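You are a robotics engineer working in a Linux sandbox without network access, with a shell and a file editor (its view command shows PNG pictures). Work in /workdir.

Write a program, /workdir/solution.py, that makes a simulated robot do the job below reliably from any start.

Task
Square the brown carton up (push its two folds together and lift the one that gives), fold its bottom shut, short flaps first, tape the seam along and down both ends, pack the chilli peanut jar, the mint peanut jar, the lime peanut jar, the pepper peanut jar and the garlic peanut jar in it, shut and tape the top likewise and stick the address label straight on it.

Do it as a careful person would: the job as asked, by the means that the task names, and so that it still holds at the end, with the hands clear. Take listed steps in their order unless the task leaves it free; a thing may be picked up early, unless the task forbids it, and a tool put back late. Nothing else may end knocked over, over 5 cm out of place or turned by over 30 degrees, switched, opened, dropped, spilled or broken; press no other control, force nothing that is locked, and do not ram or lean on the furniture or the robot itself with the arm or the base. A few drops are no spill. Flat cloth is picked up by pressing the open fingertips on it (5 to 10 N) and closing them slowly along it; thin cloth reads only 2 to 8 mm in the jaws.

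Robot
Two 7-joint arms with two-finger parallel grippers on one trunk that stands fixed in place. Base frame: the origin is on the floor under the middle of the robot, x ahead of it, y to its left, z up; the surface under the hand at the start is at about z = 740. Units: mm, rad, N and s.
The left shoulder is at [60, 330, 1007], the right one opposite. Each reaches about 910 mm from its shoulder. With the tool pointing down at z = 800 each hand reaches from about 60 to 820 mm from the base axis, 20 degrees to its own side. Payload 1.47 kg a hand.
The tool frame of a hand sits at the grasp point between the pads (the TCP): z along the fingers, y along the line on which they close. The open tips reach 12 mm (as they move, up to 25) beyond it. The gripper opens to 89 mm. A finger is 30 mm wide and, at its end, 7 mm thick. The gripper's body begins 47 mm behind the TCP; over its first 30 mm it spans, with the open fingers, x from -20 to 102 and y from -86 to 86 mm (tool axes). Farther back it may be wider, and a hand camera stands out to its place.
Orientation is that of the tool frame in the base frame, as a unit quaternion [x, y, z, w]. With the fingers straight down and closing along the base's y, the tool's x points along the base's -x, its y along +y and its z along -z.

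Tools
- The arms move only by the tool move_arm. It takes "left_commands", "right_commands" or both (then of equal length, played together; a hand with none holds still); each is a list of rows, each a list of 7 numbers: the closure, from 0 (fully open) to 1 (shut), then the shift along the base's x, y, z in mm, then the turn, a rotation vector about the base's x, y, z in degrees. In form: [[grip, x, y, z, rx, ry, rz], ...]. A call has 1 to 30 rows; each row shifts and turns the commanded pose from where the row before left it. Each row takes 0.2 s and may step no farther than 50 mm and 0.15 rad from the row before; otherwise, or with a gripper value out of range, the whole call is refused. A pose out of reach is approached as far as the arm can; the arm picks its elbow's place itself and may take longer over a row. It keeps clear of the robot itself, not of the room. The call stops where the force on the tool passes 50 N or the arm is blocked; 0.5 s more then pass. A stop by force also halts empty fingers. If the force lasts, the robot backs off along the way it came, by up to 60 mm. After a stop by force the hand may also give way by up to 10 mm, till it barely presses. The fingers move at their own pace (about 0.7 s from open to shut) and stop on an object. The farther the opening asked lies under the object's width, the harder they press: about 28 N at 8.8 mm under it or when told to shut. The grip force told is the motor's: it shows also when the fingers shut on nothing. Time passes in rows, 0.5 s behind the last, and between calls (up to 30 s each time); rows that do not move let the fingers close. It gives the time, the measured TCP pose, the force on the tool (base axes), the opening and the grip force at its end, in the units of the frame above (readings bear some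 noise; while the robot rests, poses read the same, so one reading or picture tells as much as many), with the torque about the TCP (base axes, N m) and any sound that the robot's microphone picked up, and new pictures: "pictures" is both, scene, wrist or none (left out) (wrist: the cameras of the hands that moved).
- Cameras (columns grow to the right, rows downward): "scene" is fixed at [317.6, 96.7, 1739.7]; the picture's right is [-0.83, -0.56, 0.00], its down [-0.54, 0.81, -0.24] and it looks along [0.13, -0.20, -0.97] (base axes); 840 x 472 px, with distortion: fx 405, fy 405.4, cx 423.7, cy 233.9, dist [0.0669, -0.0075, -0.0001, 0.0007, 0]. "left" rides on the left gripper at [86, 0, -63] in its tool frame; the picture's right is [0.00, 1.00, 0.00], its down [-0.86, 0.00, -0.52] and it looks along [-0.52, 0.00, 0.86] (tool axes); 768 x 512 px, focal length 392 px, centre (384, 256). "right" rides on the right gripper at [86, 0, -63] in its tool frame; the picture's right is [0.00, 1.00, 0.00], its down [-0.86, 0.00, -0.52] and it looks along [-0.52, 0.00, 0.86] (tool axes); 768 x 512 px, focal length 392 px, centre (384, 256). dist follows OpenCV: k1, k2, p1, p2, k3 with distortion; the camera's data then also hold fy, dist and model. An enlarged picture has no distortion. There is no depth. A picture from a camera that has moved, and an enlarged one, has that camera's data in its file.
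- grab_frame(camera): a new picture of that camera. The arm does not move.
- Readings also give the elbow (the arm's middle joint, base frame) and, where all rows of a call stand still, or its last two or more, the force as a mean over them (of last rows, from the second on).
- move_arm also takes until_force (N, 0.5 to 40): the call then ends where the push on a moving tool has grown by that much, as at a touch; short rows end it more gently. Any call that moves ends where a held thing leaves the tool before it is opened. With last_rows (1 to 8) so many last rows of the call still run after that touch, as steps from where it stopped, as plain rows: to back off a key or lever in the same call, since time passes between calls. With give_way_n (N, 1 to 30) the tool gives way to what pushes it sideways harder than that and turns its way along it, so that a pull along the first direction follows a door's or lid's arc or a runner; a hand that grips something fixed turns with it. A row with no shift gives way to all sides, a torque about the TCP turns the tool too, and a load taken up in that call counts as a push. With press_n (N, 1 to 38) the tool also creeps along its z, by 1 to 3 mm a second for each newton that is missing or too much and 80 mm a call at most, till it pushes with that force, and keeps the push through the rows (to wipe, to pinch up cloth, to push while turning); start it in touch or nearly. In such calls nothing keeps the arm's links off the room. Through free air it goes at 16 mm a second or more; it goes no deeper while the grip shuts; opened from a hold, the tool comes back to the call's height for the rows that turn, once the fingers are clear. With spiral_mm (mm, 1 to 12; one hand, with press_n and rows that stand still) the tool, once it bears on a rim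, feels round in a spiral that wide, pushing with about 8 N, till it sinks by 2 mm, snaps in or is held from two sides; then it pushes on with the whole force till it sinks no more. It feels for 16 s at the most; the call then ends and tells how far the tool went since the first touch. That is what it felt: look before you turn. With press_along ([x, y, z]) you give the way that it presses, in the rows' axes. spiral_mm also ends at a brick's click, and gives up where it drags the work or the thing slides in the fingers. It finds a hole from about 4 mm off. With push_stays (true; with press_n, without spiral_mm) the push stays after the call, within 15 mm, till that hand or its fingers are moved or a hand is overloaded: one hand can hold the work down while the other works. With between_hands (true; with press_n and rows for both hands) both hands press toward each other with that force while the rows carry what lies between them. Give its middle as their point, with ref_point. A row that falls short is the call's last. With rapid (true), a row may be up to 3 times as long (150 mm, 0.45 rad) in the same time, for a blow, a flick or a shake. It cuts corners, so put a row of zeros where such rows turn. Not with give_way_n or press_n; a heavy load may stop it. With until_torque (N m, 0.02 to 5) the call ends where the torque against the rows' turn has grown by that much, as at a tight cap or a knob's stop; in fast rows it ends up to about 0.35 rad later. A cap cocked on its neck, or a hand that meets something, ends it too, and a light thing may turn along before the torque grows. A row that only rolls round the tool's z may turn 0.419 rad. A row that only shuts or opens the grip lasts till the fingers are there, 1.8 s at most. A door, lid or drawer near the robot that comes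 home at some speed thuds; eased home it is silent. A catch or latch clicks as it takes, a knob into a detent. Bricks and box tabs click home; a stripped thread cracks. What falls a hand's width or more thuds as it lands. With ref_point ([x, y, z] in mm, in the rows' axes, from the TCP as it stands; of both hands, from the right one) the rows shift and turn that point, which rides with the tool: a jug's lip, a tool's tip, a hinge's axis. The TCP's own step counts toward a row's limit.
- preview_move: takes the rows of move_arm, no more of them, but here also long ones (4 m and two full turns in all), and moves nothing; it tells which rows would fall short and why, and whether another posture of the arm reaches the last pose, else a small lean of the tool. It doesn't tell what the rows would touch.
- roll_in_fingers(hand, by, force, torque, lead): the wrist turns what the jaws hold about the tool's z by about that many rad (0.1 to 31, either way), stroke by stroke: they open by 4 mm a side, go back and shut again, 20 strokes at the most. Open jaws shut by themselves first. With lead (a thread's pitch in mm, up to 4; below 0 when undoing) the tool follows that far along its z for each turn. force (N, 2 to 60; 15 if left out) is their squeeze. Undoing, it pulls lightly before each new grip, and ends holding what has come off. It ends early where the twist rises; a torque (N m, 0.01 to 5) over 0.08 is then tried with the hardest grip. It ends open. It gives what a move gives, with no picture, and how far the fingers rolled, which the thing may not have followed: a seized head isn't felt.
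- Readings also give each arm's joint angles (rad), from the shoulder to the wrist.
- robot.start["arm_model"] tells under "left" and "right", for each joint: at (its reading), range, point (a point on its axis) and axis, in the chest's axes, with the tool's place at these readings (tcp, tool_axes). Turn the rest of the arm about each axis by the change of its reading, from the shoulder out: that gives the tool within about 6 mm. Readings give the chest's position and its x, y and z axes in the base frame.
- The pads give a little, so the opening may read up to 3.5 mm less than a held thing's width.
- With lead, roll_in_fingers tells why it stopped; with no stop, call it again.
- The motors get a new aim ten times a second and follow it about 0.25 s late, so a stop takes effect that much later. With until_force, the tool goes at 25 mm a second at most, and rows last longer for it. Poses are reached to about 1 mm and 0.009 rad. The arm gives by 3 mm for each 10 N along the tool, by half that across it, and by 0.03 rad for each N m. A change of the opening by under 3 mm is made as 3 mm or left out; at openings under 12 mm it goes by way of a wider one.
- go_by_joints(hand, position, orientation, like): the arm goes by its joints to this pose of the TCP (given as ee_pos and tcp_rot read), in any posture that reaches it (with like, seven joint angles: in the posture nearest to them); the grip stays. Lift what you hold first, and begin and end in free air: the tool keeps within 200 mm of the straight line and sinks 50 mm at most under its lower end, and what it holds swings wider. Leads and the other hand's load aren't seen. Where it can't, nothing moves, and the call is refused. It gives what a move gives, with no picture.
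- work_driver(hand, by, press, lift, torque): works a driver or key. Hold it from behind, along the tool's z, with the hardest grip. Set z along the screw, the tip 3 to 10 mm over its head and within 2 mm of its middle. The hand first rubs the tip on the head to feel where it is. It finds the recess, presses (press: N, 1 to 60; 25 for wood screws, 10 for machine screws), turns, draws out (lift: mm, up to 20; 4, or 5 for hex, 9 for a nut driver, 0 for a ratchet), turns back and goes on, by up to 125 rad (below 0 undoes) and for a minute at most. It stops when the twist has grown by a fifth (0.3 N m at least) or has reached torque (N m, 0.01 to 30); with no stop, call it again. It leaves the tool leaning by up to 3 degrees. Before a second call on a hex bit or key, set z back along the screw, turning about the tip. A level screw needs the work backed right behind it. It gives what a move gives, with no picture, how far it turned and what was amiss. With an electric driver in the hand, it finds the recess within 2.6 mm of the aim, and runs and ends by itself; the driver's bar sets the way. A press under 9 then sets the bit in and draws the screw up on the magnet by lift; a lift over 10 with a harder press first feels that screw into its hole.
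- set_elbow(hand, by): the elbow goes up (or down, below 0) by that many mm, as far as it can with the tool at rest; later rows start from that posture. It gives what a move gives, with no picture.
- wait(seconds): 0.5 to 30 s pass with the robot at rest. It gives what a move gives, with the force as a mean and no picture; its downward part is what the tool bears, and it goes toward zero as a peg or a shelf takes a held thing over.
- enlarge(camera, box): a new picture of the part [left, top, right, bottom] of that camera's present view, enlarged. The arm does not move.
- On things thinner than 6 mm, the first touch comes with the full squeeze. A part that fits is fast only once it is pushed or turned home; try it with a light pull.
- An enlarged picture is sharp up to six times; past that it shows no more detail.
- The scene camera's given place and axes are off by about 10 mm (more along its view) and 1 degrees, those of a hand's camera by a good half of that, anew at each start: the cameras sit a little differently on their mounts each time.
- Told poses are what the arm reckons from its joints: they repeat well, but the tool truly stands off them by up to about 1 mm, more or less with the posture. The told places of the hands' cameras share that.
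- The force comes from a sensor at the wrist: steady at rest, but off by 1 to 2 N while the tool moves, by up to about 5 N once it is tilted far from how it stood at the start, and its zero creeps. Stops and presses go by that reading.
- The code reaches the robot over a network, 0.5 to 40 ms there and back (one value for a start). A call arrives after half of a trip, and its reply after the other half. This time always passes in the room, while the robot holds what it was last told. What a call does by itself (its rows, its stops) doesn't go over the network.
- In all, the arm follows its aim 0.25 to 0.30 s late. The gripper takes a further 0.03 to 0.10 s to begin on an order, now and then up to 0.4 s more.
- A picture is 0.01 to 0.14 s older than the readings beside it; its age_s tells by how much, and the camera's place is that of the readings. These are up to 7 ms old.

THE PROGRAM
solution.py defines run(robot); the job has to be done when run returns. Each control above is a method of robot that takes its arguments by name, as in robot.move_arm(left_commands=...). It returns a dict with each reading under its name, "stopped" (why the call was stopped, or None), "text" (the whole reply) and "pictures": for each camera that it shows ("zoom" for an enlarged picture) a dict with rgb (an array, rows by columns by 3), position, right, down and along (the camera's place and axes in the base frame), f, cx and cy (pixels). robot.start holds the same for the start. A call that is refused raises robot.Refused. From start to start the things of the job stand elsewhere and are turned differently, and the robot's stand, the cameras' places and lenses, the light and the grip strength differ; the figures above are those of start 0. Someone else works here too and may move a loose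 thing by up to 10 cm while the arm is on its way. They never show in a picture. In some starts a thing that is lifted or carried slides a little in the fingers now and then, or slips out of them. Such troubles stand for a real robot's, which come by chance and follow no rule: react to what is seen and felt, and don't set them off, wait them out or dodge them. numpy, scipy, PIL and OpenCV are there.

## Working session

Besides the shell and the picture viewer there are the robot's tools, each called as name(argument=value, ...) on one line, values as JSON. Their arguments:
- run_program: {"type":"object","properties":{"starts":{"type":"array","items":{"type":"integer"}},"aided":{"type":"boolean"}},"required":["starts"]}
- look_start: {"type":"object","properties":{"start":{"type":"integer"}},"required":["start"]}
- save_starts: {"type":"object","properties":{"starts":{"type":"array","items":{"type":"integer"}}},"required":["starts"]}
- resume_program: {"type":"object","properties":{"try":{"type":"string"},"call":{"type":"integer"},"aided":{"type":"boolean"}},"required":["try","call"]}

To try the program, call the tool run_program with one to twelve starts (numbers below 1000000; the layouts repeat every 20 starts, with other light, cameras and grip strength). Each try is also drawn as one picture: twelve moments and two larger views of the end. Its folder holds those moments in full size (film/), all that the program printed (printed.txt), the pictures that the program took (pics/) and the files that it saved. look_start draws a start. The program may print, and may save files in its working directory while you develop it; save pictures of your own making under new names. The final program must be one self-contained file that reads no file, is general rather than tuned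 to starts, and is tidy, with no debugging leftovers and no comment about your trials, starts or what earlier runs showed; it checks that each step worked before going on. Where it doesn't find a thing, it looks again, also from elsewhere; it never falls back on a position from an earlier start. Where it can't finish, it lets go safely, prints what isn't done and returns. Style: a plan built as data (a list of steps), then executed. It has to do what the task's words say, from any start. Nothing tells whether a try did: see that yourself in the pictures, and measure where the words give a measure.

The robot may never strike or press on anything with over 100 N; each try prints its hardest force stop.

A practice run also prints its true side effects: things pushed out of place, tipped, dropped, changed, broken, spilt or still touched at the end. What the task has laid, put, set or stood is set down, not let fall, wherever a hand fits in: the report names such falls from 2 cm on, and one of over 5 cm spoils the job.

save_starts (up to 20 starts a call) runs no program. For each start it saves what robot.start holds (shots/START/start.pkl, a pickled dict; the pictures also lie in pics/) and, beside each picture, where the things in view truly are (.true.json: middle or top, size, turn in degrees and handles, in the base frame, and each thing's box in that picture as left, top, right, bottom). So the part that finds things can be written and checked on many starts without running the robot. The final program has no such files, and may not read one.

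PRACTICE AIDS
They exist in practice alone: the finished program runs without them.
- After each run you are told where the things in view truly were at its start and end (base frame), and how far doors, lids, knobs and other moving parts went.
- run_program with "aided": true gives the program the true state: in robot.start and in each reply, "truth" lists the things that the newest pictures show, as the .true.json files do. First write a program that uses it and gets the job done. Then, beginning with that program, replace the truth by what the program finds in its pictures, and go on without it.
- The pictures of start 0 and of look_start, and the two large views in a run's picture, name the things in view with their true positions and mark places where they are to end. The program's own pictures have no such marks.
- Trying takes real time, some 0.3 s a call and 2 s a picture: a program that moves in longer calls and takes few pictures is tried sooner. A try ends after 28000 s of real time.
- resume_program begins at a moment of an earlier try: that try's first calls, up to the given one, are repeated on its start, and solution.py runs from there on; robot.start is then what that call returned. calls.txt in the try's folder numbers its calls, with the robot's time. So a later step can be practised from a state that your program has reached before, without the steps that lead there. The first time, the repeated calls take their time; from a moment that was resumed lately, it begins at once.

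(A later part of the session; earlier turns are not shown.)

run_program(starts=[20,27,30,32,33,35,37,38], aided=true)

```text
start 20: the program ran to its end; ended at 51 s after 23 calls; force stops 1, the hardest at 62 N; side effects: none; picture: runs/071_start20/film.png
truly, at the start (base frame, mm): brown carton middle [465.0, -140.0, 742.0], turned -89.0 degrees; chilli peanut jar middle [385.0, 168.0, 788.0], turned -102.0 degrees; brown carton inside top [421.0, -140.0, 838.0], turned -89.0 degrees; mint peanut jar middle [426.0, 73.0, 788.0], turned -93.0 degrees; lime peanut jar middle [477.0, 163.0, 788.0], turned -84.0 degrees; pepper peanut jar middle [518.0, 69.0, 788.0], turned -102.0 degrees; garlic peanut jar middle [568.0, 158.0, 788.0], turned -93.0 degrees; address label middle [688.0, 84.0, 815.0], turned -83.0 degrees; brown carton left bottom flap middle [370.0, -121.0, 749.0], turned to 0.0 degrees (shut 90.0, open 0.0); brown carton front bottom flap middle [366.0, -141.0, 742.0], turned to 0.0 degrees (shut 90.0, open 0.0); brown carton left wall middle [465.0, -120.0, 749.0], turned to 2.0 degrees (shut 90.0, open 0.0); jar board middle [474.0, 117.0, 745.0], turned -93.0 degrees; brown carton left top flap middle [560.0, -118.0, 749.0], turned to 0.0 degrees (shut 90.0, open 0.0); brown carton back bottom flap middle [369.0, -331.0, 752.0], turned to 0.0 degrees (shut 90.0, open 0.0); brown carton front top flap middle [564.0, -139.0, 742.0], turned to 0.0 degrees (shut 90.0, open 0.0); brown carton back wall middle [468.0, -330.0, 752.0], turned to 178.0 degrees (shut 90.0, open 0.0)
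truly, at the end (base frame, mm): brown carton middle [465.0, -140.0, 742.0], turned -89.0 degrees; chilli peanut jar middle [385.0, 168.0, 788.0], turned -102.0 degrees; mint peanut jar middle [426.0, 73.0, 788.0], turned -93.0 degrees; lime peanut jar middle [477.0, 163.0, 788.0], turned -84.0 degrees; pepper peanut jar middle [518.0, 69.0, 788.0], turned -102.0 degrees; garlic peanut jar middle [568.0, 158.0, 788.0], turned -93.0 degrees; address label middle [688.0, 84.0, 815.0], turned -83.0 degrees; red tape gun middle [495.0, -537.0, 769.0], turned -14.0 degrees; jar board middle [474.0, 117.0, 745.0], turned -93.0 degrees; brown carton left wall middle [465.0, -120.0, 749.0], turned to 2.0 degrees (shut 90.0, open 0.0); brown carton left bottom flap middle [370.0, -121.0, 749.0], turned to 0.0 degrees (shut 90.0, open 0.0); brown carton left top flap middle [560.0, -118.0, 749.0], turned to 0.0 degrees (shut 90.0, open 0.0); brown carton right wall middle [468.0, -350.0, 745.0], turned to 2.0 degrees (shut 90.0, open 0.0); brown carton back wall middle [468.0, -330.0, 752.0], turned to 178.0 degrees (shut 90.0, open 0.0); brown carton right top flap middle [563.0, -349.0, 745.0], turned to -0.0 degrees (shut 90.0, open 0.0); brown carton front bottom flap middle [366.0, -141.0, 742.0], turned to 0.0 degrees (shut 90.0, open 0.0)
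truly, parts that move: brown carton left bottom flap turns from 90 (shut) to 0 (open) degrees: 0 at the start, 0 to 0 on the way, 0 at the end; brown carton front bottom flap turns from 90 (shut) to 0 (open) degrees: 0 at the start, 0 to 0 on the way, 0 at the end; brown carton left wall turns from 90 (shut) to 0 (open) degrees: 2 at the start, 2 to 2 on the way, 2 at the end; brown carton left top flap turns from 90 (shut) to 0 (open) degrees: 0 at the start, 0 to 0 on the way, 0 at the end; brown carton back bottom flap turns from 90 (shut) to 0 (open) degrees: 0 at the start, 0 to 0 on the way, 0 at the end; brown carton front top flap turns from 90 (shut) to 0 (open) degrees: 0 at the start, 0 to 0 on the way, 0 at the end; brown carton back wall turns from 90 (shut) to 0 (open) degrees: 178 at the start, 178 to 178 on the way, 178 at the end; brown carton back top flap turns from 90 (shut) to 0 (open) degrees: 0 at the start, 0 to 0 on the way, 0 at the end

start 27: the program ran to its end; ended at 50 s after 23 calls; force stops 1, the hardest at 61 N; side effects: none; picture: runs/071_start27/film.png
truly, at the start (base frame, mm): brown carton middle [500.0, -157.0, 742.0], turned -89.0 degrees; chilli peanut jar middle [369.0, 176.0, 788.0], turned -106.0 degrees; brown carton inside top [455.0, -158.0, 838.0], turned -89.0 degrees; mint peanut jar middle [404.0, 79.0, 788.0], turned -97.0 degrees; lime peanut jar middle [461.0, 165.0, 788.0], turned -88.0 degrees; pepper peanut jar middle [495.0, 69.0, 788.0], turned -106.0 degrees; garlic peanut jar middle [552.0, 154.0, 788.0], turned -97.0 degrees; address label middle [683.0, 86.0, 815.0], turned -84.0 degrees; brown carton left bottom flap middle [404.0, -139.0, 749.0], turned to 0.0 degrees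 (shut 90.0, open 0.0); brown carton front bottom flap middle [401.0, -159.0, 742.0], turned to 0.0 degrees (shut 90.0, open 0.0); brown carton left wall middle [499.0, -137.0, 749.0], turned to 2.0 degrees (shut 90.0, open 0.0); jar board middle [455.0, 120.0, 745.0], turned -97.0 degrees; brown carton left top flap middle [594.0, -135.0, 749.0], turned to 0.0 degrees (shut 90.0, open 0.0); brown carton back bottom flap middle [404.0, -349.0, 752.0], turned to 0.0 degrees (shut 90.0, open 0.0); brown carton front top flap middle [599.0, -155.0, 742.0], turned to 0.0 degrees (shut 90.0, open 0.0); brown carton back wall middle [503.0, -347.0, 752.0], turned to 178.0 degrees (shut 90.0, open 0.0)
truly, at the end (base frame, mm): brown carton middle [500.0, -157.0, 742.0], turned -89.0 degrees; chilli peanut jar middle [369.0, 176.0, 788.0], turned -106.0 degrees; brown carton inside top [455.0, -158.0, 838.0], turned -89.0 degrees; mint peanut jar middle [404.0, 79.0, 788.0], turned -97.0 degrees; lime peanut jar middle [461.0, 165.0, 788.0], turned -88.0 degrees; pepper peanut jar middle [495.0, 69.0, 788.0], turned -106.0 degrees; address label middle [683.0, 86.0, 815.0], turned -84.0 degrees; red tape gun middle [517.0, -552.0, 769.0], turned -21.0 degrees; brown carton left wall middle [499.0, -137.0, 749.0], turned to 2.0 degrees (shut 90.0, open 0.0); jar board middle [455.0, 120.0, 745.0], turned -97.0 degrees; brown carton left bottom flap middle [404.0, -139.0, 749.0], turned to 0.0 degrees (shut 90.0, open 0.0); brown carton left top flap middle [594.0, -135.0, 749.0], turned to 0.0 degrees (shut 90.0, open 0.0); brown carton right wall middle [504.0, -367.0, 745.0], turned to 2.0 degrees (shut 90.0, open 0.0); brown carton back wall middle [503.0, -347.0, 752.0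], turned to 178.0 degrees (shut 90.0, open 0.0); brown carton front bottom flap middle [401.0, -159.0, 742.0], turned to 0.0 degrees (shut 90.0, open 0.0); brown carton front top flap middle [599.0, -155.0, 742.0], turned to 0.0 degrees (shut 90.0, open 0.0)
truly, parts that move: brown carton left bottom flap turns from 90 (shut) to 0 (open) degrees: 0 at the start, 0 to 0 on the way, 0 at the end; brown carton front bottom flap turns from 90 (shut) to 0 (open) degrees: 0 at the start, 0 to 0 on the way, 0 at the end; brown carton left wall turns from 90 (shut) to 0 (open) degrees: 2 at the start, 2 to 2 on the way, 2 at the end; brown carton left top flap turns from 90 (shut) to 0 (open) degrees: 0 at the start, 0 to 0 on the way, 0 at the end; brown carton back bottom flap turns from 90 (shut) to 0 (open) degrees: 0 at the start, 0 to 0 on the way, 0 at the end; brown carton front top flap turns from 90 (shut) to 0 (open) degrees: 0 at the start, 0 to 0 on the way, 0 at the end; brown carton back wall turns from 90 (shut) to 0 (open) degrees: 178 at the start, 178 to 178 on the way, 178 at the end; brown carton back top flap turns from 90 (shut) to 0 (open) degrees: 0 at the start, 0 to 0 on the way, 0 at the end

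start 30: the program ran to its end; ended at 102 s after 55 calls; force stops 0; side effects: carton is still touched; carton back is still touched; picture: runs/071_start30/film.png
truly, at the start (base frame, mm): brown carton middle [477.0, -149.0, 742.0], turned -65.0 degrees; chilli peanut jar middle [372.0, 175.0, 788.0], turned -103.0 degrees; brown carton inside top [436.0, -168.0, 838.0], turned -65.0 degrees; mint peanut jar middle [411.0, 80.0, 788.0], turned -94.0 degrees; lime peanut jar middle [464.0, 168.0, 788.0], turned -85.0 degrees; pepper peanut jar middle [503.0, 73.0, 788.0], turned -103.0 degrees; garlic peanut jar middle [556.0, 161.0, 788.0], turned -94.0 degrees; address label middle [694.0, 107.0, 815.0], turned -114.0 degrees; brown carton left wall middle [468.0, -131.0, 749.0], turned to 2.0 degrees (shut 90.0, open 0.0); brown carton left bottom flap middle [382.0, -170.0, 749.0], turned to 0.0 degrees (shut 90.0, open 0.0); brown carton front bottom flap middle [387.0, -190.0, 742.0], turned to 0.0 degrees (shut 90.0, open 0.0); brown carton left top flap middle [555.0, -91.0, 749.0], turned to 0.0 degrees (shut 90.0, open 0.0); brown carton front top flap middle [567.0, -108.0, 742.0], turned to 0.0 degrees (shut 90.0, open 0.0); jar board middle [460.0, 122.0, 745.0], turned -94.0 degrees; brown carton back wall middle [556.0, -322.0, 752.0], turned to 178.0 degrees (shut 90.0, open 0.0); brown carton back bottom flap middle [467.0, -363.0, 752.0], turned to 0.0 degrees (shut 90.0, open 0.0)
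truly, at the end (base frame, mm): brown carton middle [483.0, -115.0, 905.0], turned -161.0 degrees; mint peanut jar middle [411.0, 80.0, 788.0], turned -94.0 degrees; garlic peanut jar middle [556.0, 161.0, 788.0], turned -94.0 degrees; address label middle [694.0, 107.0, 815.0], turned -114.0 degrees; brown carton back wall middle [506.0, -307.0, 901.0], turned to 96.0 degrees (shut 90.0, open 0.0); brown carton front bottom flap middle [392.0, -126.0, 943.0], turned to -0.0 degrees (shut 90.0, open 0.0); brown carton back bottom flap middle [415.0, -319.0, 939.0], turned to 0.1 degrees (shut 90.0, open 0.0); brown carton back top flap middle [596.0, -295.0, 864.0], turned to 0.2 degrees (shut 90.0, open 0.0); brown carton front top flap middle [573.0, -103.0, 868.0], turned to -0.0 degrees (shut 90.0, open 0.0); brown carton left wall middle [537.0, -196.0, 1011.0], turned to 84.0 degrees (shut 90.0, open 0.0); brown carton left bottom flap middle [450.0, -207.0, 1047.0], turned to 0.1 degrees (shut 90.0, open 0.0); brown carton left top flap middle [624.0, -185.0, 975.0], turned to 0.1 degrees (shut 90.0, open 0.0); brown carton right wall middle [452.0, -226.0, 796.0], turned to 84.0 degrees (shut 90.0, open 0.0); brown carton right bottom flap middle [364.0, -237.0, 832.0], turned to 0.2 degrees (shut 90.0, open 0.0); red tape gun middle [494.0, -546.0, 769.0], turned -7.0 degrees; jar board middle [460.0, 122.0, 745.0], turned -94.0 degrees
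truly, parts that move: brown carton left wall turns from 90 (shut) to 0 (open) degrees: 2 at the start, 2 to 127.6 on the way, 84 at the end; brown carton left bottom flap turns from 90 (shut) to 0 (open) degrees: 0 at the start, 0 to 0.1 on the way, 0.1 at the end; brown carton front bottom flap turns from 90 (shut) to 0 (open) degrees: 0 at the start, 0 to 0 on the way, -0 at the end; brown carton left top flap turns from 90 (shut) to 0 (open) degrees: 0 at the start, 0 to 0.1 on the way, 0.1 at the end; brown carton front top flap turns from 90 (shut) to 0 (open) degrees: 0 at the start, 0 to 0 on the way, -0 at the end; brown carton back wall turns from 90 (shut) to 0 (open) degrees: 178 at the start, 52.4 to 178 on the way, 96 at the end; brown carton back bottom flap turns from 90 (shut) to 0 (open) degrees: 0 at the start, 0 to 0.1 on the way, 0.1 at the end; brown carton back top flap turns from 90 (shut) to 0 (open) degrees: 0 at the start, 0 to 0.2 on the way, 0.2 at the end

start 32: the program ran to its end; ended at 766 s after 407 calls; force stops 0; side effects: none; picture: runs/071_start32/film.png
truly, at the start (base frame, mm): brown carton middle [493.0, -118.0, 742.0], turned -90.0 degrees; chilli peanut jar middle [362.0, 178.0, 788.0], turned -101.0 degrees; brown carton inside top [448.0, -118.0, 838.0], turned -90.0 degrees; mint peanut jar middle [404.0, 84.0, 788.0], turned -92.0 degrees; lime peanut jar middle [454.0, 174.0, 788.0], turned -83.0 degrees; pepper peanut jar middle [496.0, 80.0, 788.0], turned -101.0 degrees; garlic peanut jar middle [546.0, 170.0, 788.0], turned -92.0 degrees; address label middle [699.0, 108.0, 815.0], turned -58.0 degrees; brown carton left bottom flap middle [398.0, -98.0, 749.0], turned to 0.0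 degrees (shut 90.0, open 0.0); brown carton left wall middle [493.0, -98.0, 749.0], turned to 2.0 degrees (shut 90.0, open 0.0); brown carton front bottom flap middle [394.0, -118.0, 742.0], turned to 0.0 degrees (shut 90.0, open 0.0); brown carton left top flap middle [588.0, -98.0, 749.0], turned to 0.0 degrees (shut 90.0, open 0.0); brown carton front top flap middle [591.0, -118.0, 742.0], turned to 0.0 degrees (shut 90.0, open 0.0); brown carton back bottom flap middle [394.0, -308.0, 752.0], turned to 0.0 degrees (shut 90.0, open 0.0); brown carton back wall middle [493.0, -308.0, 752.0], turned to 178.0 degrees (shut 90.0, open 0.0); jar board middle [452.0, 128.0, 745.0], turned -92.0 degrees
truly, at the end (base frame, mm): brown carton middle [448.0, -220.0, 792.0], turned 136.0 degrees; address label middle [483.0, -180.0, 845.0], turned -132.0 degrees; brown carton front top flap middle [481.0, -185.0, 843.0], turned to 90.2 degrees (shut 90.0, open 0.0); brown carton left top flap middle [561.0, -196.0, 839.0], turned to 89.9 degrees (shut 90.0, open 0.0); brown carton back top flap middle [543.0, -110.0, 843.0], turned to 90.2 degrees (shut 90.0, open 0.0); brown carton right top flap middle [463.0, -99.0, 839.0], turned to 89.9 degrees (shut 90.0, open 0.0); brown carton right wall middle [428.0, -67.0, 792.0], turned to 88.0 degrees (shut 90.0, open 0.0); brown carton left wall middle [597.0, -228.0, 792.0], turned to 88.0 degrees (shut 90.0, open 0.0); brown carton back wall middle [577.0, -75.0, 792.0], turned to 92.0 degrees (shut 90.0, open 0.0); jar board middle [452.0, 128.0, 745.0], turned -92.0 degrees; label feeder middle [721.0, 122.0, 777.0], turned -58.0 degrees; leaflet middle [836.0, -256.0, 873.0], turned -95.0 degrees; red tape gun middle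 [482.0, -527.0, 769.0], turned -7.0 degrees
truly, parts that move: brown carton left bottom flap turns from 90 (shut) to 0 (open) degrees: 0 at the start, -0.2 to 90 on the way, 89.8 at the end; brown carton left wall turns from 90 (shut) to 0 (open) degrees: 2 at the start, 2 to 128.1 on the way, 88 at the end; brown carton front bottom flap turns from 90 (shut) to 0 (open) degrees: 0 at the start, -5.9 to 90.3 on the way, 90 at the end; brown carton left top flap turns from 90 (shut) to 0 (open) degrees: 0 at the start, -0.5 to 91.3 on the way, 89.9 at the end; brown carton front top flap turns from 90 (shut) to 0 (open) degrees: 0 at the start, -0.5 to 90.3 on the way, 90.2 at the end; brown carton back bottom flap turns from 90 (shut) to 0 (open) degrees: 0 at the start, -5.7 to 90.3 on the way, 90 at the end; brown carton back wall turns from 90 (shut) to 0 (open) degrees: 178 at the start, 51.9 to 178 on the way, 92 at the end; brown carton back top flap turns from 90 (shut) to 0 (open) degrees: 0 at the start, 0 to 90.3 on the way, 90.2 at the end

start 33: the program ran to its end; ended at 498 s after 276 calls; force stops 0; side effects: none; picture: runs/071_start33/film.png
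truly, at the start (base frame, mm): brown carton middle [463.0, -138.0, 742.0], turned -101.0 degrees; chilli peanut jar middle [377.0, 159.0, 788.0], turned -96.0 degrees; brown carton inside top [419.0, -130.0, 838.0], turned -101.0 degrees; mint peanut jar middle [428.0, 70.0, 788.0], turned -87.0 degrees; lime peanut jar middle [469.0, 164.0, 788.0], turned -78.0 degrees; pepper peanut jar middle [520.0, 75.0, 788.0], turned -96.0 degrees; garlic peanut jar middle [561.0, 169.0, 788.0], turned -87.0 degrees; address label middle [669.0, 78.0, 815.0], turned -81.0 degrees; brown carton left wall middle [466.0, -119.0, 749.0], turned to 2.0 degrees (shut 90.0, open 0.0); brown carton left bottom flap middle [373.0, -101.0, 749.0], turned to 0.0 degrees (shut 90.0, open 0.0); brown carton front bottom flap middle [366.0, -120.0, 742.0], turned to 0.0 degrees (shut 90.0, open 0.0); brown carton left top flap middle [560.0, -136.0, 749.0], turned to 0.0 degrees (shut 90.0, open 0.0); brown carton front top flap middle [560.0, -157.0, 742.0], turned to 0.0 degrees (shut 90.0, open 0.0); brown carton back wall middle [427.0, -325.0, 752.0], turned to 178.0 degrees (shut 90.0, open 0.0); brown carton back bottom flap middle [330.0, -306.0, 752.0], turned to 0.0 degrees (shut 90.0, open 0.0); jar board middle [471.0, 118.0, 745.0], turned -87.0 degrees
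truly, at the end (base frame, mm): brown carton middle [346.0, -173.0, 792.0], turned 108.0 degrees; chilli peanut jar middle [461.0, -211.0, 785.0], turned 165.0 degrees; brown carton inside top [438.0, -143.0, 748.0], turned 108.0 degrees; mint peanut jar middle [436.0, -139.0, 783.0], turned -133.0 degrees; lime peanut jar middle [310.0, 470.0, 766.0], turned -96.0 degrees; pepper peanut jar middle [520.0, 75.0, 788.0], turned -96.0 degrees; garlic peanut jar middle [561.0, 169.0, 788.0], turned -87.0 degrees; address label middle [669.0, 78.0, 815.0], turned -81.0 degrees; brown carton left top flap middle [474.0, -250.0, 887.0], turned to 0.0 degrees (shut 90.0, open 0.0); brown carton right top flap middle [400.0, -29.0, 887.0], turned to 0.1 degrees (shut 90.0, open 0.0); brown carton front top flap middle [347.0, -173.0, 891.0], turned to 1.1 degrees (shut 90.0, open 0.0); brown carton back top flap middle [527.0, -106.0, 891.0], turned to 1.4 degrees (shut 90.0, open 0.0); jar board middle [471.0, 118.0, 745.0], turned -87.0 degrees; brown carton right wall middle [400.0, -29.0, 792.0], turned to 88.0 degrees (shut 90.0, open 0.0); brown carton left wall middle [474.0, -250.0, 792.0], turned to 88.0 degrees (shut 90.0, open 0.0); red tape gun middle [459.0, -519.0, 769.0], turned -1.0 degrees
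truly, parts that move: brown carton left wall turns from 90 (shut) to 0 (open) degrees: 2 at the start, 2 to 128.4 on the way, 88 at the end; brown carton left bottom flap turns from 90 (shut) to 0 (open) degrees: 0 at the start, 0 to 90 on the way, 89.8 at the end; brown carton front bottom flap turns from 90 (shut) to 0 (open) degrees: 0 at the start, -5 to 90.3 on the way, 90.1 at the end; brown carton left top flap turns from 90 (shut) to 0 (open) degrees: 0 at the start, -0.1 to 0.1 on the way, 0 at the end; brown carton front top flap turns from 90 (shut) to 0 (open) degrees: 0 at the start, -0.5 to 1.1 on the way, 1.1 at the end; brown carton back wall turns from 90 (shut) to 0 (open) degrees: 178 at the start, 51.6 to 178 on the way, 92 at the end; brown carton back bottom flap turns from 90 (shut) to 0 (open) degrees: 0 at the start, -4.6 to 90.3 on the way, 90.1 at the end; brown carton back top flap turns from 90 (shut) to 0 (open) degrees: 0 at the start, 0 to 4.3 on the way, 1.4 at the end

start 35: the program ran to its end; ended at 770 s after 421 calls; force stops 0; side effects: none; picture: runs/071_start35/film.png
truly, at the start (base frame, mm): brown carton middle [475.0, -125.0, 742.0], turned -90.0 degrees; chilli peanut jar middle [373.0, 166.0, 788.0], turned -99.0 degrees; brown carton inside top [430.0, -125.0, 838.0], turned -90.0 degrees; mint peanut jar middle [419.0, 74.0, 788.0], turned -90.0 degrees; lime peanut jar middle [465.0, 166.0, 788.0], turned -81.0 degrees; pepper peanut jar middle [511.0, 74.0, 788.0], turned -99.0 degrees; garlic peanut jar middle [557.0, 166.0, 788.0], turned -90.0 degrees; address label middle [669.0, 85.0, 815.0], turned -90.0 degrees; brown carton left wall middle [475.0, -105.0, 749.0], turned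 to 2.0 degrees (shut 90.0, open 0.0); brown carton left bottom flap middle [380.0, -105.0, 749.0], turned to 0.0 degrees (shut 90.0, open 0.0); brown carton front bottom flap middle [376.0, -125.0, 742.0], turned to 0.0 degrees (shut 90.0, open 0.0); brown carton back wall middle [475.0, -315.0, 752.0], turned to 178.0 degrees (shut 90.0, open 0.0); brown carton back bottom flap middle [376.0, -315.0, 752.0], turned to 0.0 degrees (shut 90.0, open 0.0); brown carton left top flap middle [570.0, -105.0, 749.0], turned to 0.0 degrees (shut 90.0, open 0.0); brown carton front top flap middle [574.0, -125.0, 742.0], turned to 0.0 degrees (shut 90.0, open 0.0); brown carton back top flap middle [574.0, -315.0, 752.0], turned to 0.0 degrees (shut 90.0, open 0.0)
truly, at the end (base frame, mm): brown carton middle [448.0, -220.0, 792.0], turned 136.0 degrees; address label middle [482.0, -177.0, 845.0], turned -133.0 degrees; brown carton front top flap middle [482.0, -185.0, 843.0], turned to 90.2 degrees (shut 90.0, open 0.0); brown carton left top flap middle [562.0, -196.0, 839.0], turned to 89.9 degrees (shut 90.0, open 0.0); brown carton back top flap middle [544.0, -110.0, 843.0], turned to 90.2 degrees (shut 90.0, open 0.0); brown carton right top flap middle [464.0, -99.0, 839.0], turned to 89.9 degrees (shut 90.0, open 0.0); brown carton right wall middle [428.0, -67.0, 792.0], turned to 88.0 degrees (shut 90.0, open 0.0); brown carton left wall middle [598.0, -228.0, 792.0], turned to 88.0 degrees (shut 90.0, open 0.0); brown carton back wall middle [577.0, -75.0, 792.0], turned to 92.0 degrees (shut 90.0, open 0.0); jar board middle [465.0, 120.0, 745.0], turned -90.0 degrees; label feeder middle [695.0, 85.0, 777.0], turned -90.0 degrees; leaflet middle [845.0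, -220.0, 873.0], turned -90.0 degrees; red tape gun middle [505.0, -535.0, 769.0], turned -1.0 degrees
truly, parts that move: brown carton left wall turns from 90 (shut) to 0 (open) degrees: 2 at the start, 2 to 128.4 on the way, 88 at the end; brown carton left bottom flap turns from 90 (shut) to 0 (open) degrees: 0 at the start, -0.1 to 90 on the way, 89.8 at the end; brown carton front bottom flap turns from 90 (shut) to 0 (open) degrees: 0 at the start, -5 to 90.3 on the way, 90 at the end; brown carton back wall turns from 90 (shut) to 0 (open) degrees: 178 at the start, 51.6 to 178 on the way, 92 at the end; brown carton back bottom flap turns from 90 (shut) to 0 (open) degrees: 0 at the start, -4.8 to 90.3 on the way, 90 at the end; brown carton left top flap turns from 90 (shut) to 0 (open) degrees: 0 at the start, -0.4 to 91.2 on the way, 89.9 at the end; brown carton front top flap turns from 90 (shut) to 0 (open) degrees: 0 at the start, -1 to 90.3 on the way, 90.2 at the end; brown carton back top flap turns from 90 (shut) to 0 (open) degrees: 0 at the start, 0 to 90.3 on the way, 90.2 at the end

start 37: the program ran to its end; ended at 764 s after 414 calls; force stops 0; side effects: none; picture: runs/071_start37/film.png
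truly, at the start (base frame, mm): brown carton middle [475.0, -125.0, 742.0], turned -90.0 degrees; chilli peanut jar middle [373.0, 166.0, 788.0], turned -99.0 degrees; brown carton inside top [430.0, -125.0, 838.0], turned -90.0 degrees; mint peanut jar middle [419.0, 74.0, 788.0], turned -90.0 degrees; lime peanut jar middle [465.0, 166.0, 788.0], turned -81.0 degrees; pepper peanut jar middle [511.0, 74.0, 788.0], turned -99.0 degrees; garlic peanut jar middle [557.0, 166.0, 788.0], turned -90.0 degrees; address label middle [669.0, 85.0, 815.0], turned -90.0 degrees; jar board middle [465.0, 120.0, 745.0], turned -90.0 degrees; brown carton left bottom flap middle [380.0, -105.0, 749.0], turned to 0.0 degrees (shut 90.0, open 0.0); brown carton front bottom flap middle [376.0, -125.0, 742.0], turned to 0.0 degrees (shut 90.0, open 0.0); label feeder middle [695.0, 85.0, 777.0], turned -90.0 degrees; brown carton left wall middle [475.0, -105.0, 749.0], turned to 2.0 degrees (shut 90.0, open 0.0); brown carton back bottom flap middle [376.0, -315.0, 752.0], turned to 0.0 degrees (shut 90.0, open 0.0); brown carton back wall middle [475.0, -315.0, 752.0], turned to 178.0 degrees (shut 90.0, open 0.0); brown carton left top flap middle [570.0, -105.0, 749.0], turned to 0.0 degrees (shut 90.0, open 0.0)
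truly, at the end (base frame, mm): brown carton middle [445.0, -222.0, 792.0], turned 136.0 degrees; address label middle [479.0, -182.0, 845.0], turned -134.0 degrees; brown carton front top flap middle [478.0, -187.0, 843.0], turned to 90.2 degrees (shut 90.0, open 0.0); brown carton left top flap middle [558.0, -198.0, 839.0], turned to 89.9 degrees (shut 90.0, open 0.0); brown carton back top flap middle [540.0, -112.0, 843.0], turned to 90.2 degrees (shut 90.0, open 0.0); brown carton right top flap middle [460.0, -101.0, 839.0], turned to 89.9 degrees (shut 90.0, open 0.0); brown carton right wall middle [425.0, -69.0, 792.0], turned to 88.0 degrees (shut 90.0, open 0.0); brown carton left wall middle [594.0, -230.0, 792.0], turned to 88.0 degrees (shut 90.0, open 0.0); brown carton back wall middle [574.0, -78.0, 792.0], turned to 92.0 degrees (shut 90.0, open 0.0); jar board middle [465.0, 120.0, 745.0], turned -90.0 degrees; label feeder middle [695.0, 85.0, 777.0], turned -90.0 degrees; leaflet middle [845.0, -220.0, 873.0], turned -90.0 degrees; red tape gun middle [506.0, -539.0, 769.0], turned 0.0 degrees
truly, parts that move: brown carton left bottom flap turns from 90 (shut) to 0 (open) degrees: 0 at the start, 0 to 90.1 on the way, 89.8 at the end; brown carton front bottom flap turns from 90 (shut) to 0 (open) degrees: 0 at the start, -7 to 90.3 on the way, 90 at the end; brown carton left wall turns from 90 (shut) to 0 (open) degrees: 2 at the start, 2 to 128.2 on the way, 88 at the end; brown carton back bottom flap turns from 90 (shut) to 0 (open) degrees: 0 at the start, -6.4 to 90.3 on the way, 90 at the end; brown carton back wall turns from 90 (shut) to 0 (open) degrees: 178 at the start, 51.8 to 178 on the way, 92 at the end; brown carton left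 top flap turns from 90 (shut) to 0 (open) degrees: 0 at the start, -0.2 to 92 on the way, 89.9 at the end; brown carton front top flap turns from 90 (shut) to 0 (open) degrees: 0 at the start, -0.9 to 90.3 on the way, 90.2 at the end; brown carton back top flap turns from 90 (shut) to 0 (open) degrees: 0 at the start, 0 to 90.3 on the way, 90.2 at the end

start 38: the program ran to its end; ended at 773 s after 409 calls; force stops 0; side effects: none; picture: runs/071_start38/film.png
truly, at the start (base frame, mm): brown carton middle [475.0, -125.0, 742.0], turned -90.0 degrees; chilli peanut jar middle [373.0, 166.0, 788.0], turned -99.0 degrees; brown carton inside top [430.0, -125.0, 838.0], turned -90.0 degrees; mint peanut jar middle [419.0, 74.0, 788.0], turned -90.0 degrees; lime peanut jar middle [465.0, 166.0, 788.0], turned -81.0 degrees; pepper peanut jar middle [511.0, 74.0, 788.0], turned -99.0 degrees; garlic peanut jar middle [557.0, 166.0, 788.0], turned -90.0 degrees; address label middle [669.0, 85.0, 815.0], turned -90.0 degrees; brown carton left wall middle [475.0, -105.0, 749.0], turned to 2.0 degrees (shut 90.0, open 0.0); brown carton left bottom flap middle [380.0, -105.0, 749.0], turned to 0.0 degrees (shut 90.0, open 0.0); brown carton front bottom flap middle [376.0, -125.0, 742.0], turned to 0.0 degrees (shut 90.0, open 0.0); brown carton left top flap middle [570.0, -105.0, 749.0], turned to 0.0 degrees (shut 90.0, open 0.0); brown carton front top flap middle [574.0, -125.0, 742.0], turned to 0.0 degrees (shut 90.0, open 0.0); brown carton back wall middle [475.0, -315.0, 752.0], turned to 178.0 degrees (shut 90.0, open 0.0); jar board middle [465.0, 120.0, 745.0], turned -90.0 degrees; brown carton back bottom flap middle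 [376.0, -315.0, 752.0], turned to 0.0 degrees (shut 90.0, open 0.0)
truly, at the end (base frame, mm): brown carton middle [445.0, -222.0, 792.0], turned 137.0 degrees; address label middle [479.0, -181.0, 845.0], turned -133.0 degrees; brown carton front top flap middle [478.0, -187.0, 843.0], turned to 90.2 degrees (shut 90.0, open 0.0); brown carton left top flap middle [558.0, -196.0, 839.0], turned to 89.9 degrees (shut 90.0, open 0.0); brown carton back top flap middle [539.0, -111.0, 843.0], turned to 90.2 degrees (shut 90.0, open 0.0); brown carton right top flap middle [459.0, -101.0, 839.0], turned to 89.9 degrees (shut 90.0, open 0.0); brown carton right wall middle [423.0, -70.0, 792.0], turned to 88.0 degrees (shut 90.0, open 0.0); brown carton left wall middle [595.0, -228.0, 792.0], turned to 88.0 degrees (shut 90.0, open 0.0); brown carton back wall middle [572.0, -75.0, 792.0], turned to 92.0 degrees (shut 90.0, open 0.0); jar board middle [465.0, 120.0, 745.0], turned -90.0 degrees; label feeder middle [695.0, 85.0, 777.0], turned -90.0 degrees; leaflet middle [845.0, -220.0, 873.0], turned -90.0 degrees; red tape gun middle [506.0, -539.0, 769.0], turned -1.0 degrees
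truly, parts that move: brown carton left wall turns from 90 (shut) to 0 (open) degrees: 2 at the start, 2 to 127.8 on the way, 88 at the end; brown carton left bottom flap turns from 90 (shut) to 0 (open) degrees: 0 at the start, -0.1 to 90 on the way, 89.8 at the end; brown carton front bottom flap turns from 90 (shut) to 0 (open) degrees: 0 at the start, -4.6 to 90.3 on the way, 90 at the end; brown carton left top flap turns from 90 (shut) to 0 (open) degrees: 0 at the start, -0.3 to 90.5 on the way, 89.9 at the end; brown carton front top flap turns from 90 (shut) to 0 (open) degrees: 0 at the start, -0.4 to 90.3 on the way, 90.2 at the end; brown carton back wall turns from 90 (shut) to 0 (open) degrees: 178 at the start, 52.2 to 178 on the way, 92 at the end; brown carton back bottom flap turns from 90 (shut) to 0 (open) degrees: 0 at the start, -4.5 to 90.3 on the way, 90 at the end; brown carton back top flap turns from 90 (shut) to 0 (open) degrees: 0 at the start, 0 to 90.3 on the way, 90.2 at the end
```

```bash
cd /workdir; ls runs | tail -12; wc -l my/*.py solution.py; cat runs/071_start20/log.txt | head -60
```

```text
067_start3
068_start3
069_start3
070_start3
071_start20
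071_start27
071_start30
071_start32
071_start33
071_start35
071_start37
071_start38
    80 my/base.py
    37 my/cam.py
    22 my/col.py
    18 my/cols.py
    38 my/dev.py
    47 my/dev2.py
    71 my/fake.py
     8 my/final.py
    37 my/flaps.py
    11 my/gfit.py
     6 my/gun.py
    96 my/kin.py
    13 my/lids.py
    12 my/mont.py
    11 my/opt.py
   285 my/p0_core.py
   245 my/p1_eyes.py
   278 my/p2_a.py
   191 my/p2_b.py
   127 my/p2_c.py
   122 my/p2_d.py
    76 my/p3_plan.py
     9 my/pics.py
    26 my/plan.py
    13 my/seat.py
    66 my/seq.py
    31 my/slots.py
     7 my/st.py
     6 my/sv.py
    15 my/t1.py
    19 my/t10.py
    30 my/t11.py
    16 my/t2.py
    23 my/t3.py
    13 my/t4.py
    14 my/t5.py
    29 my/t6.py
    16 my/t7.py
     7 my/t8.py
    14 my/t9.py
    16 my/trk.py
    75 my/true_see.py
    28 my/v1.py
    22 my/v2.py
    23 my/vis.py
  1446 solution.py
  3795 total
   mount [5.27, -2.24, -2.22, -0.29, 0.11, -0.25] 310 [ 0.   0.1  0.  -0. ]
   mount [0.63, -4.0, -4.33, -0.4, -0.24, -0.52] 324 [-0.3 -0.   0.2 -0.1]
[7] see flat carton [ 465.1 -140.8  740. ] 1.1 fit 0.99 moved 15 err [ 0.1 -0.8  0. ] 0.1 7.6s
[7] see tape gun [ 388.2 -513.6  769. ] -10.9 fit 0.82 moved 34 err [0.1 0.4 0. ] 0.1 10.7s
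[7] see address label [688.6  84.9 815. ] 7.2 fit 0.80 moved 15 err [0.7 0.9 0. ] 0.2 2.6s
[7] see chilli jar [386. 169. 750.] 0.0 fit 0.87 moved 84 err [1. 1. 0.] 0.0 0.4s
[7] see mint jar [427.  75. 750.] 0.0 fit 0.84 moved 64 err [1. 2. 0.] 0.0 0.5s
[7] see lime jar [477. 164. 750.] 0.0 fit 0.88 moved 38 err [0. 1. 0.] 0.0 0.5s
[7] see pepper jar [518.  70. 750.] 0.0 fit 0.84 moved 83 err [0. 1. 0.] 0.0 0.4s
[7] see garlic jar [569. 159. 750.] 0.0 fit 0.81 moved 113 err [1. 1. 0.] 0.0 0.5s
== 0 find the things 7 t 13 [0.36, 0.38, 0.01, 1.3, 0.02, 1.38, -0.33] [0.02, 0.21, -0.33, 1.59, 0.46, 1.3, -1.46]
[14] see flat carton [ 467.5 -137.   740. ] 1.4 fit 0.78 moved 5 err [2.5 3.  0. ] 0.4 0.7s
   [17 move_arm] stopped in row 2 (right hand): the force on the tool passed its limit at 62 N (the readings are from after the stop)
FAILED open the flat carton | stopped in row 2 (right hand): the force on the tool passed its limit at 62 N (the readings are from after the stop); the commanded pose is now the measured one
[17]  l p[465.2  -9.3 784.2] F[ 0.2 -0.6 -0.3] w0.0 r p[ 484.4 -462.   811.7] F[ 10.9  -0.8 -38.9] w0.0
   q [0.61, 0.55, 0.16, 1.83, -0.3, 0.94, 0.97] [0.09, 0.15, -0.29, 2.4, -0.57, 0.56, 1.84]
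   [20] carton [465, -140, 742] yaw -89 tilt 0  Lb=0 Bt=0 Lt=0 Rt=-0 Bw=178 Lw=2 Rw=2
Stopped: stopped in row 2 (right hand): the force on the tool passed its limit at 62 N (the readings are from after the stop); the commanded pose is now the measured one.
Not done: open the flat carton; stand it bottom up; square the carton for shutting its bottom; fold its bottom shut; take the tape gun; tape its bottom; put the tape gun back; turn it over; draw it near the jars; make room for packing; pack the chilli peanut jar; pack the mint peanut jar; pack the lime peanut jar; pack the pepper peanut jar; pack the garlic peanut jar; square the carton for shutting its top; fold its top shut; take the tape gun; tape its top; put the tape gun back; peel the address label off its feeder; stick it on the carton; rub it down.
```

```bash
cd /workdir; cat my/p0_core.py
```

```text
import re
from collections import namedtuple
from contextlib import suppress
from itertools import combinations, product

import cv2
import numpy as np
from scipy.ndimage import map_coordinates
from scipy.optimize import least_squares, minimize
from scipy.spatial.transform import Rotation

# ---------------------------------------------------------------- geometry

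HANDS = ('left', 'right')
JAWS = 89.0


def V(*a):
    return np.array(a, float)


def unit(a):
    return np.asarray(a, float) / np.linalg.norm(a)


def sin(a):
    return np.sin(np.radians(a))


def cos(a):
    return np.cos(np.radians(a))


def rx(a):
    return Rotation.from_euler('x', a, degrees=True).as_matrix()


def ry(a):
    return Rotation.from_euler('y', a, degrees=True).as_matrix()


def rz(a):
    return Rotation.from_euler('z', a, degrees=True).as_matrix()


def wrap(a, period=360):
    return (a + period / 2) % period - period / 2


def turn_between(A, B):
    return Rotation.from_matrix(B @ A.T).as_rotvec()


def tips(opening):
    """How far the fingertips reach beyond the TCP."""
    return 12 + 12.5 * np.sqrt(max(0, 1 - (opening / JAWS) ** 2))


UP = V(0, 0, 1)
DOWN = np.diag([-1.0, 1.0, -1.0])    # fingers down, camera toward -x
ACROSS = rz(90) @ DOWN               # fingers down, camera toward -y
AHEAD = rz(180) @ DOWN               # fingers down, camera toward +x


class Pose(namedtuple('Pose', 'p R opening')):
    """A hand's place, orientation and opening."""

    def shifted(self, d):
        return self._replace(p=self.p + d)

    def opened(self, opening):
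        return self._replace(opening=opening)

    def toward(self, other, t):
        R = Rotation.from_rotvec(turn_between(self.R, other.R) * t).as_matrix() @ self.R
        return Pose(self.p + (other.p - self.p) * t, R, self.opening + (other.opening - self.opening) * t)


class Frame:
    """A level frame: its origin and its yaw (degrees) in the base frame."""

    def __init__(self, origin, yaw):
        self.origin, self.yaw, self.R = V(*origin), yaw, rz(yaw)

    def point(self, *p):
        return self.origin + self.R @ V(*p)

    def local(self, p):
        return (np.asarray(p) - self.origin) @ self.R

    def shifted(self, *d):
        return Frame(self.point(*d), self.yaw)

    def at_height(self, z):
        return Frame((*self.origin[:2], z), self.yaw)

    def toward(self, other, t):
        return Frame(self.origin + (other.origin - self.origin) * t, self.yaw + (other.yaw - self.yaw) * t)

    def hand(self, p, R, opening=0, part=None):
        """The pose that puts a part of the tool (the middle of the fingertips, if none is named) at p."""
        part = (0, 0, tips(opening)) if part is None else part
        return Pose(self.point(*p) - self.R @ R @ V(*part), self.R @ R, opening)


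# ---------------------------------------------------------------- moving

class Failed(Exception):
    """A step could not be finished."""


class Missed(Failed):
    """The fingers have not got a thing, or have lost it; the step may be tried again."""


class Arms:
    """Keeps the commanded poses and turns lists of poses into rows."""

    def __init__(self, robot):
        self.robot, self.reply = robot, robot.start
        self.aim = {h: Pose(self.place(h), self.axes(h), self.opening(h)) for h in HANDS}
        self.zero = {h: np.zeros(3) for h in HANDS}
        self.holds = {h: None for h in HANDS}
        self.heard = ''

    def place(self, hand):
        return V(*self.reply[hand + '_ee_pos'])

    def axes(self, hand):
        return Rotation.from_quat(self.reply[hand + '_tcp_rot']).as_matrix()

    def opening(self, hand):
        return self.reply[hand + '_grip_width']

    def force(self, hand):
        return V(*self.reply.get(hand + '_mean force', self.reply[hand + '_contact_force'])) - self.zero[hand]

    def take(self, reply):
        self.reply = reply
        self.heard += ' ' + (reply.get('heard') or '')

    def adopt(self, *hands):
        """Takes the measured poses as the commanded ones."""
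        for h in hands:
            self.aim[h] = Pose(self.place(h), self.axes(h), self.aim[h].opening)

    def tare(self, *hands):
        """Zeroes the force and the tracking error of hands that stand free."""
        self.take(self.robot.wait(seconds=0.5))
        self.adopt(*hands)
        for h in hands:
            self.zero[h] = self.zero[h] + self.force(h)

    def spell_out(self, ways, step, turn):
        """The hands' ways as equally long lists of poses, one for each row."""
        track = {h: [self.aim[h]] for h in ways}
        for k in range(max(map(len, ways.values()))):
            legs = {h: (track[h][-1], way[min(k, len(way) - 1)]) for h, way in ways.items()}
            rows = max(max(np.linalg.norm(b.p - a.p) / step, np.degrees(np.linalg.norm(turn_between(a.R, b.R))) / turn)
                       for a, b in legs.values())
            rows = max(1, int(np.ceil(rows)))
            for h, (a, b) in legs.items():
                track[h] += [a.toward(b, (i + 1) / rows) for i in range(rows)]
        return {h: poses[1:] for h, poses in track.items()}

    def rows(self, hand, poses):
        return [[float(x) for x in (np.clip(1 - b.opening / JAWS, 0, 1), *(b.p - a.p), *np.degrees(turn_between(a.R, b.R)))]
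                for a, b in zip([self.aim[hand]] + poses, poses)]

    def go(self, left=None, right=None, step=45, turn=8, rest=0, **options):
        """Moves through lists of poses. Returns True if a touch that was asked for ended the move."""
        ways = {h: list(way) + [way[-1]] * rest for h, way in zip(HANDS, (left, right)) if way}
        track = self.spell_out(ways, step, turn)
        while any(track.values()):
            before = dict(self.aim)
            self.take(self.robot.move_arm(**{h + '_commands': self.rows(h, t[:30]) for h, t in track.items()}, **options))
            stopped = self.reply['stopped'] or ''
            row = re.search(r'row (\d+)', stopped)
            done = int(row.group(1)) if row else 30
            for h, poses in track.items():
                self.aim[h] = poses[:done][-1]
            if not stopped and 'out of reach' not in self.reply['text']:
                track = {h: poses[30:] for h, poses in track.items()}
                continue
            self.adopt(*HANDS)
            if 'as much as was asked' in stopped:
                idle = {h: [before[h]] for h in HANDS if h not in track}
                if any(np.linalg.norm(way[0].p - self.aim[h].p) > 2 for h, way in idle.items()):
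                    self.go(**idle, step=4)
                return True
            if 'held thing left' not in stopped:
                raise Failed(stopped or 'a pose is out of reach')
            hand = 'left' if 'left hand' in stopped else 'right'
            self.check_hold(hand)
            track = self.spell_out({h: track[h][done - 1:] if h in track else [before[h]] for h in HANDS}, step, turn)
        return False

    def check_hold(self, hand):
        """Called when something is felt to leave a hand; that only matters if the hand was meant to hold it."""
        lost, self.holds[hand] = self.holds[hand], None
        if lost:
            raise Missed('the %s has slipped out of the fingers' % lost)

    def move(self, hand, *poses, **options):
        return self.go(**{hand: poses}, **options)

    def shift(self, hand, d, **options):
        return self.move(hand, self.aim[hand].shifted(d), **options)

    def rise(self, hand, z):
        if self.aim[hand].p[2] < z:
            self.shift(hand, (z - self.aim[hand].p[2]) * UP, step=30)

    def set_jaws(self, hand, opening):
        self.move(hand, self.aim[hand].opened(opening))

    def grasp(self, hand, name, width):
        """Shuts the fingers on a thing; if they do not stop at its width, opens them and draws back."""
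        before = self.aim[hand]
        self.set_jaws(hand, 0)
        if abs(self.opening(hand) - width) > 3.5 and not DRY:
            self.move(hand, before)
            self.shift(hand, 90 * UP, step=20)
            raise Missed('the %s is not between the fingers' % name)
        self.holds[hand] = name

    def release(self, hand, opening):
        self.holds[hand] = None
        self.set_jaws(hand, opening)

    def pose_at(self, hand, angles):
        """Where the joint angles put the hand."""
        start = self.robot.start
        model, chest = start['arm_model'][hand], np.array(start['chest axes']).T
        p, R = V(*model['tcp']), np.array(model['tool_axes']).T
        turns = Rotation.from_rotvec(np.array(model['axis']) * (angles - model['at'])[:, None]).as_matrix()
        for point, turn in zip(model['point'][::-1], turns[::-1]):
            p, R = point + turn @ (p - point), turn @ R
        return Pose(start['chest position'] + chest @ p, chest @ R, self.aim[hand].opening)

    def angles_for(self, hand, pose, posture):
        """The joint angles that give the pose, with the upper arm turned as in the posture given."""
        def miss(angles):
            there = self.pose_at(hand, angles)
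            return np.r_[(there.p - pose.p) / 300, turn_between(pose.R, there.R),
                         (angles - posture) * (0.002, 0.002, 0.03, 0.002, 0.002, 0.002, 0.002)]

        return least_squares(miss, posture, bounds=np.array(self.robot.start['arm_model'][hand]['range']).T).x

    def swing(self, hand, pose, posture, halvings=2):
        """Goes by the joints, through free air, into a posture like the one given; if refused, in two halves."""
        like = self.angles_for(hand, pose, posture)
        try:
            self.take(self.robot.go_by_joints(hand=hand, position=pose.p.tolist(), like=like.tolist(),
                                              orientation=Rotation.from_matrix(pose.R).as_quat().tolist()))
        except self.robot.Refused as refusal:
            print('   refused', refusal, np.round(like, 2).tolist())  #dev
            if not halvings:
                raise Failed(str(refusal)) from None
            between = (like + self.reply[hand + '_joint angles']) / 2
            midway = self.pose_at(hand, between)._replace(p=(self.place(hand) + pose.p) / 2)
            self.swing(hand, midway, between, halvings - 1)
            self.swing(hand, pose, like, halvings - 1)
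            return
        self.adopt(hand)
        if self.reply['stopped']:
            if 'held thing left' in self.reply['stopped']:
                self.check_hold(hand)
            raise Failed(self.reply['stopped'])

    def press(self, hand, way, force, tries=4):
        """Corrects the commanded pose along a direction until the hand pushes that way with the force given."""
        for _ in range(tries):
            missing = force + self.force(hand) @ way
            if abs(missing) < 0.15 * force:
                return
            self.shift(hand, way * np.clip(missing * 0.4, -6, 6), step=4, rest=2)


    def bear_down(self, hand, most, force):
        """Lowers a hand, by so many mm at most, until it touches, and presses there."""
        self.tare(hand)
        if not self.shift(hand, -most * UP, step=3, until_force=3) and not DRY:
            raise Failed('the %s hand meets nothing' % hand)
        self.press(hand, -UP, force)
```

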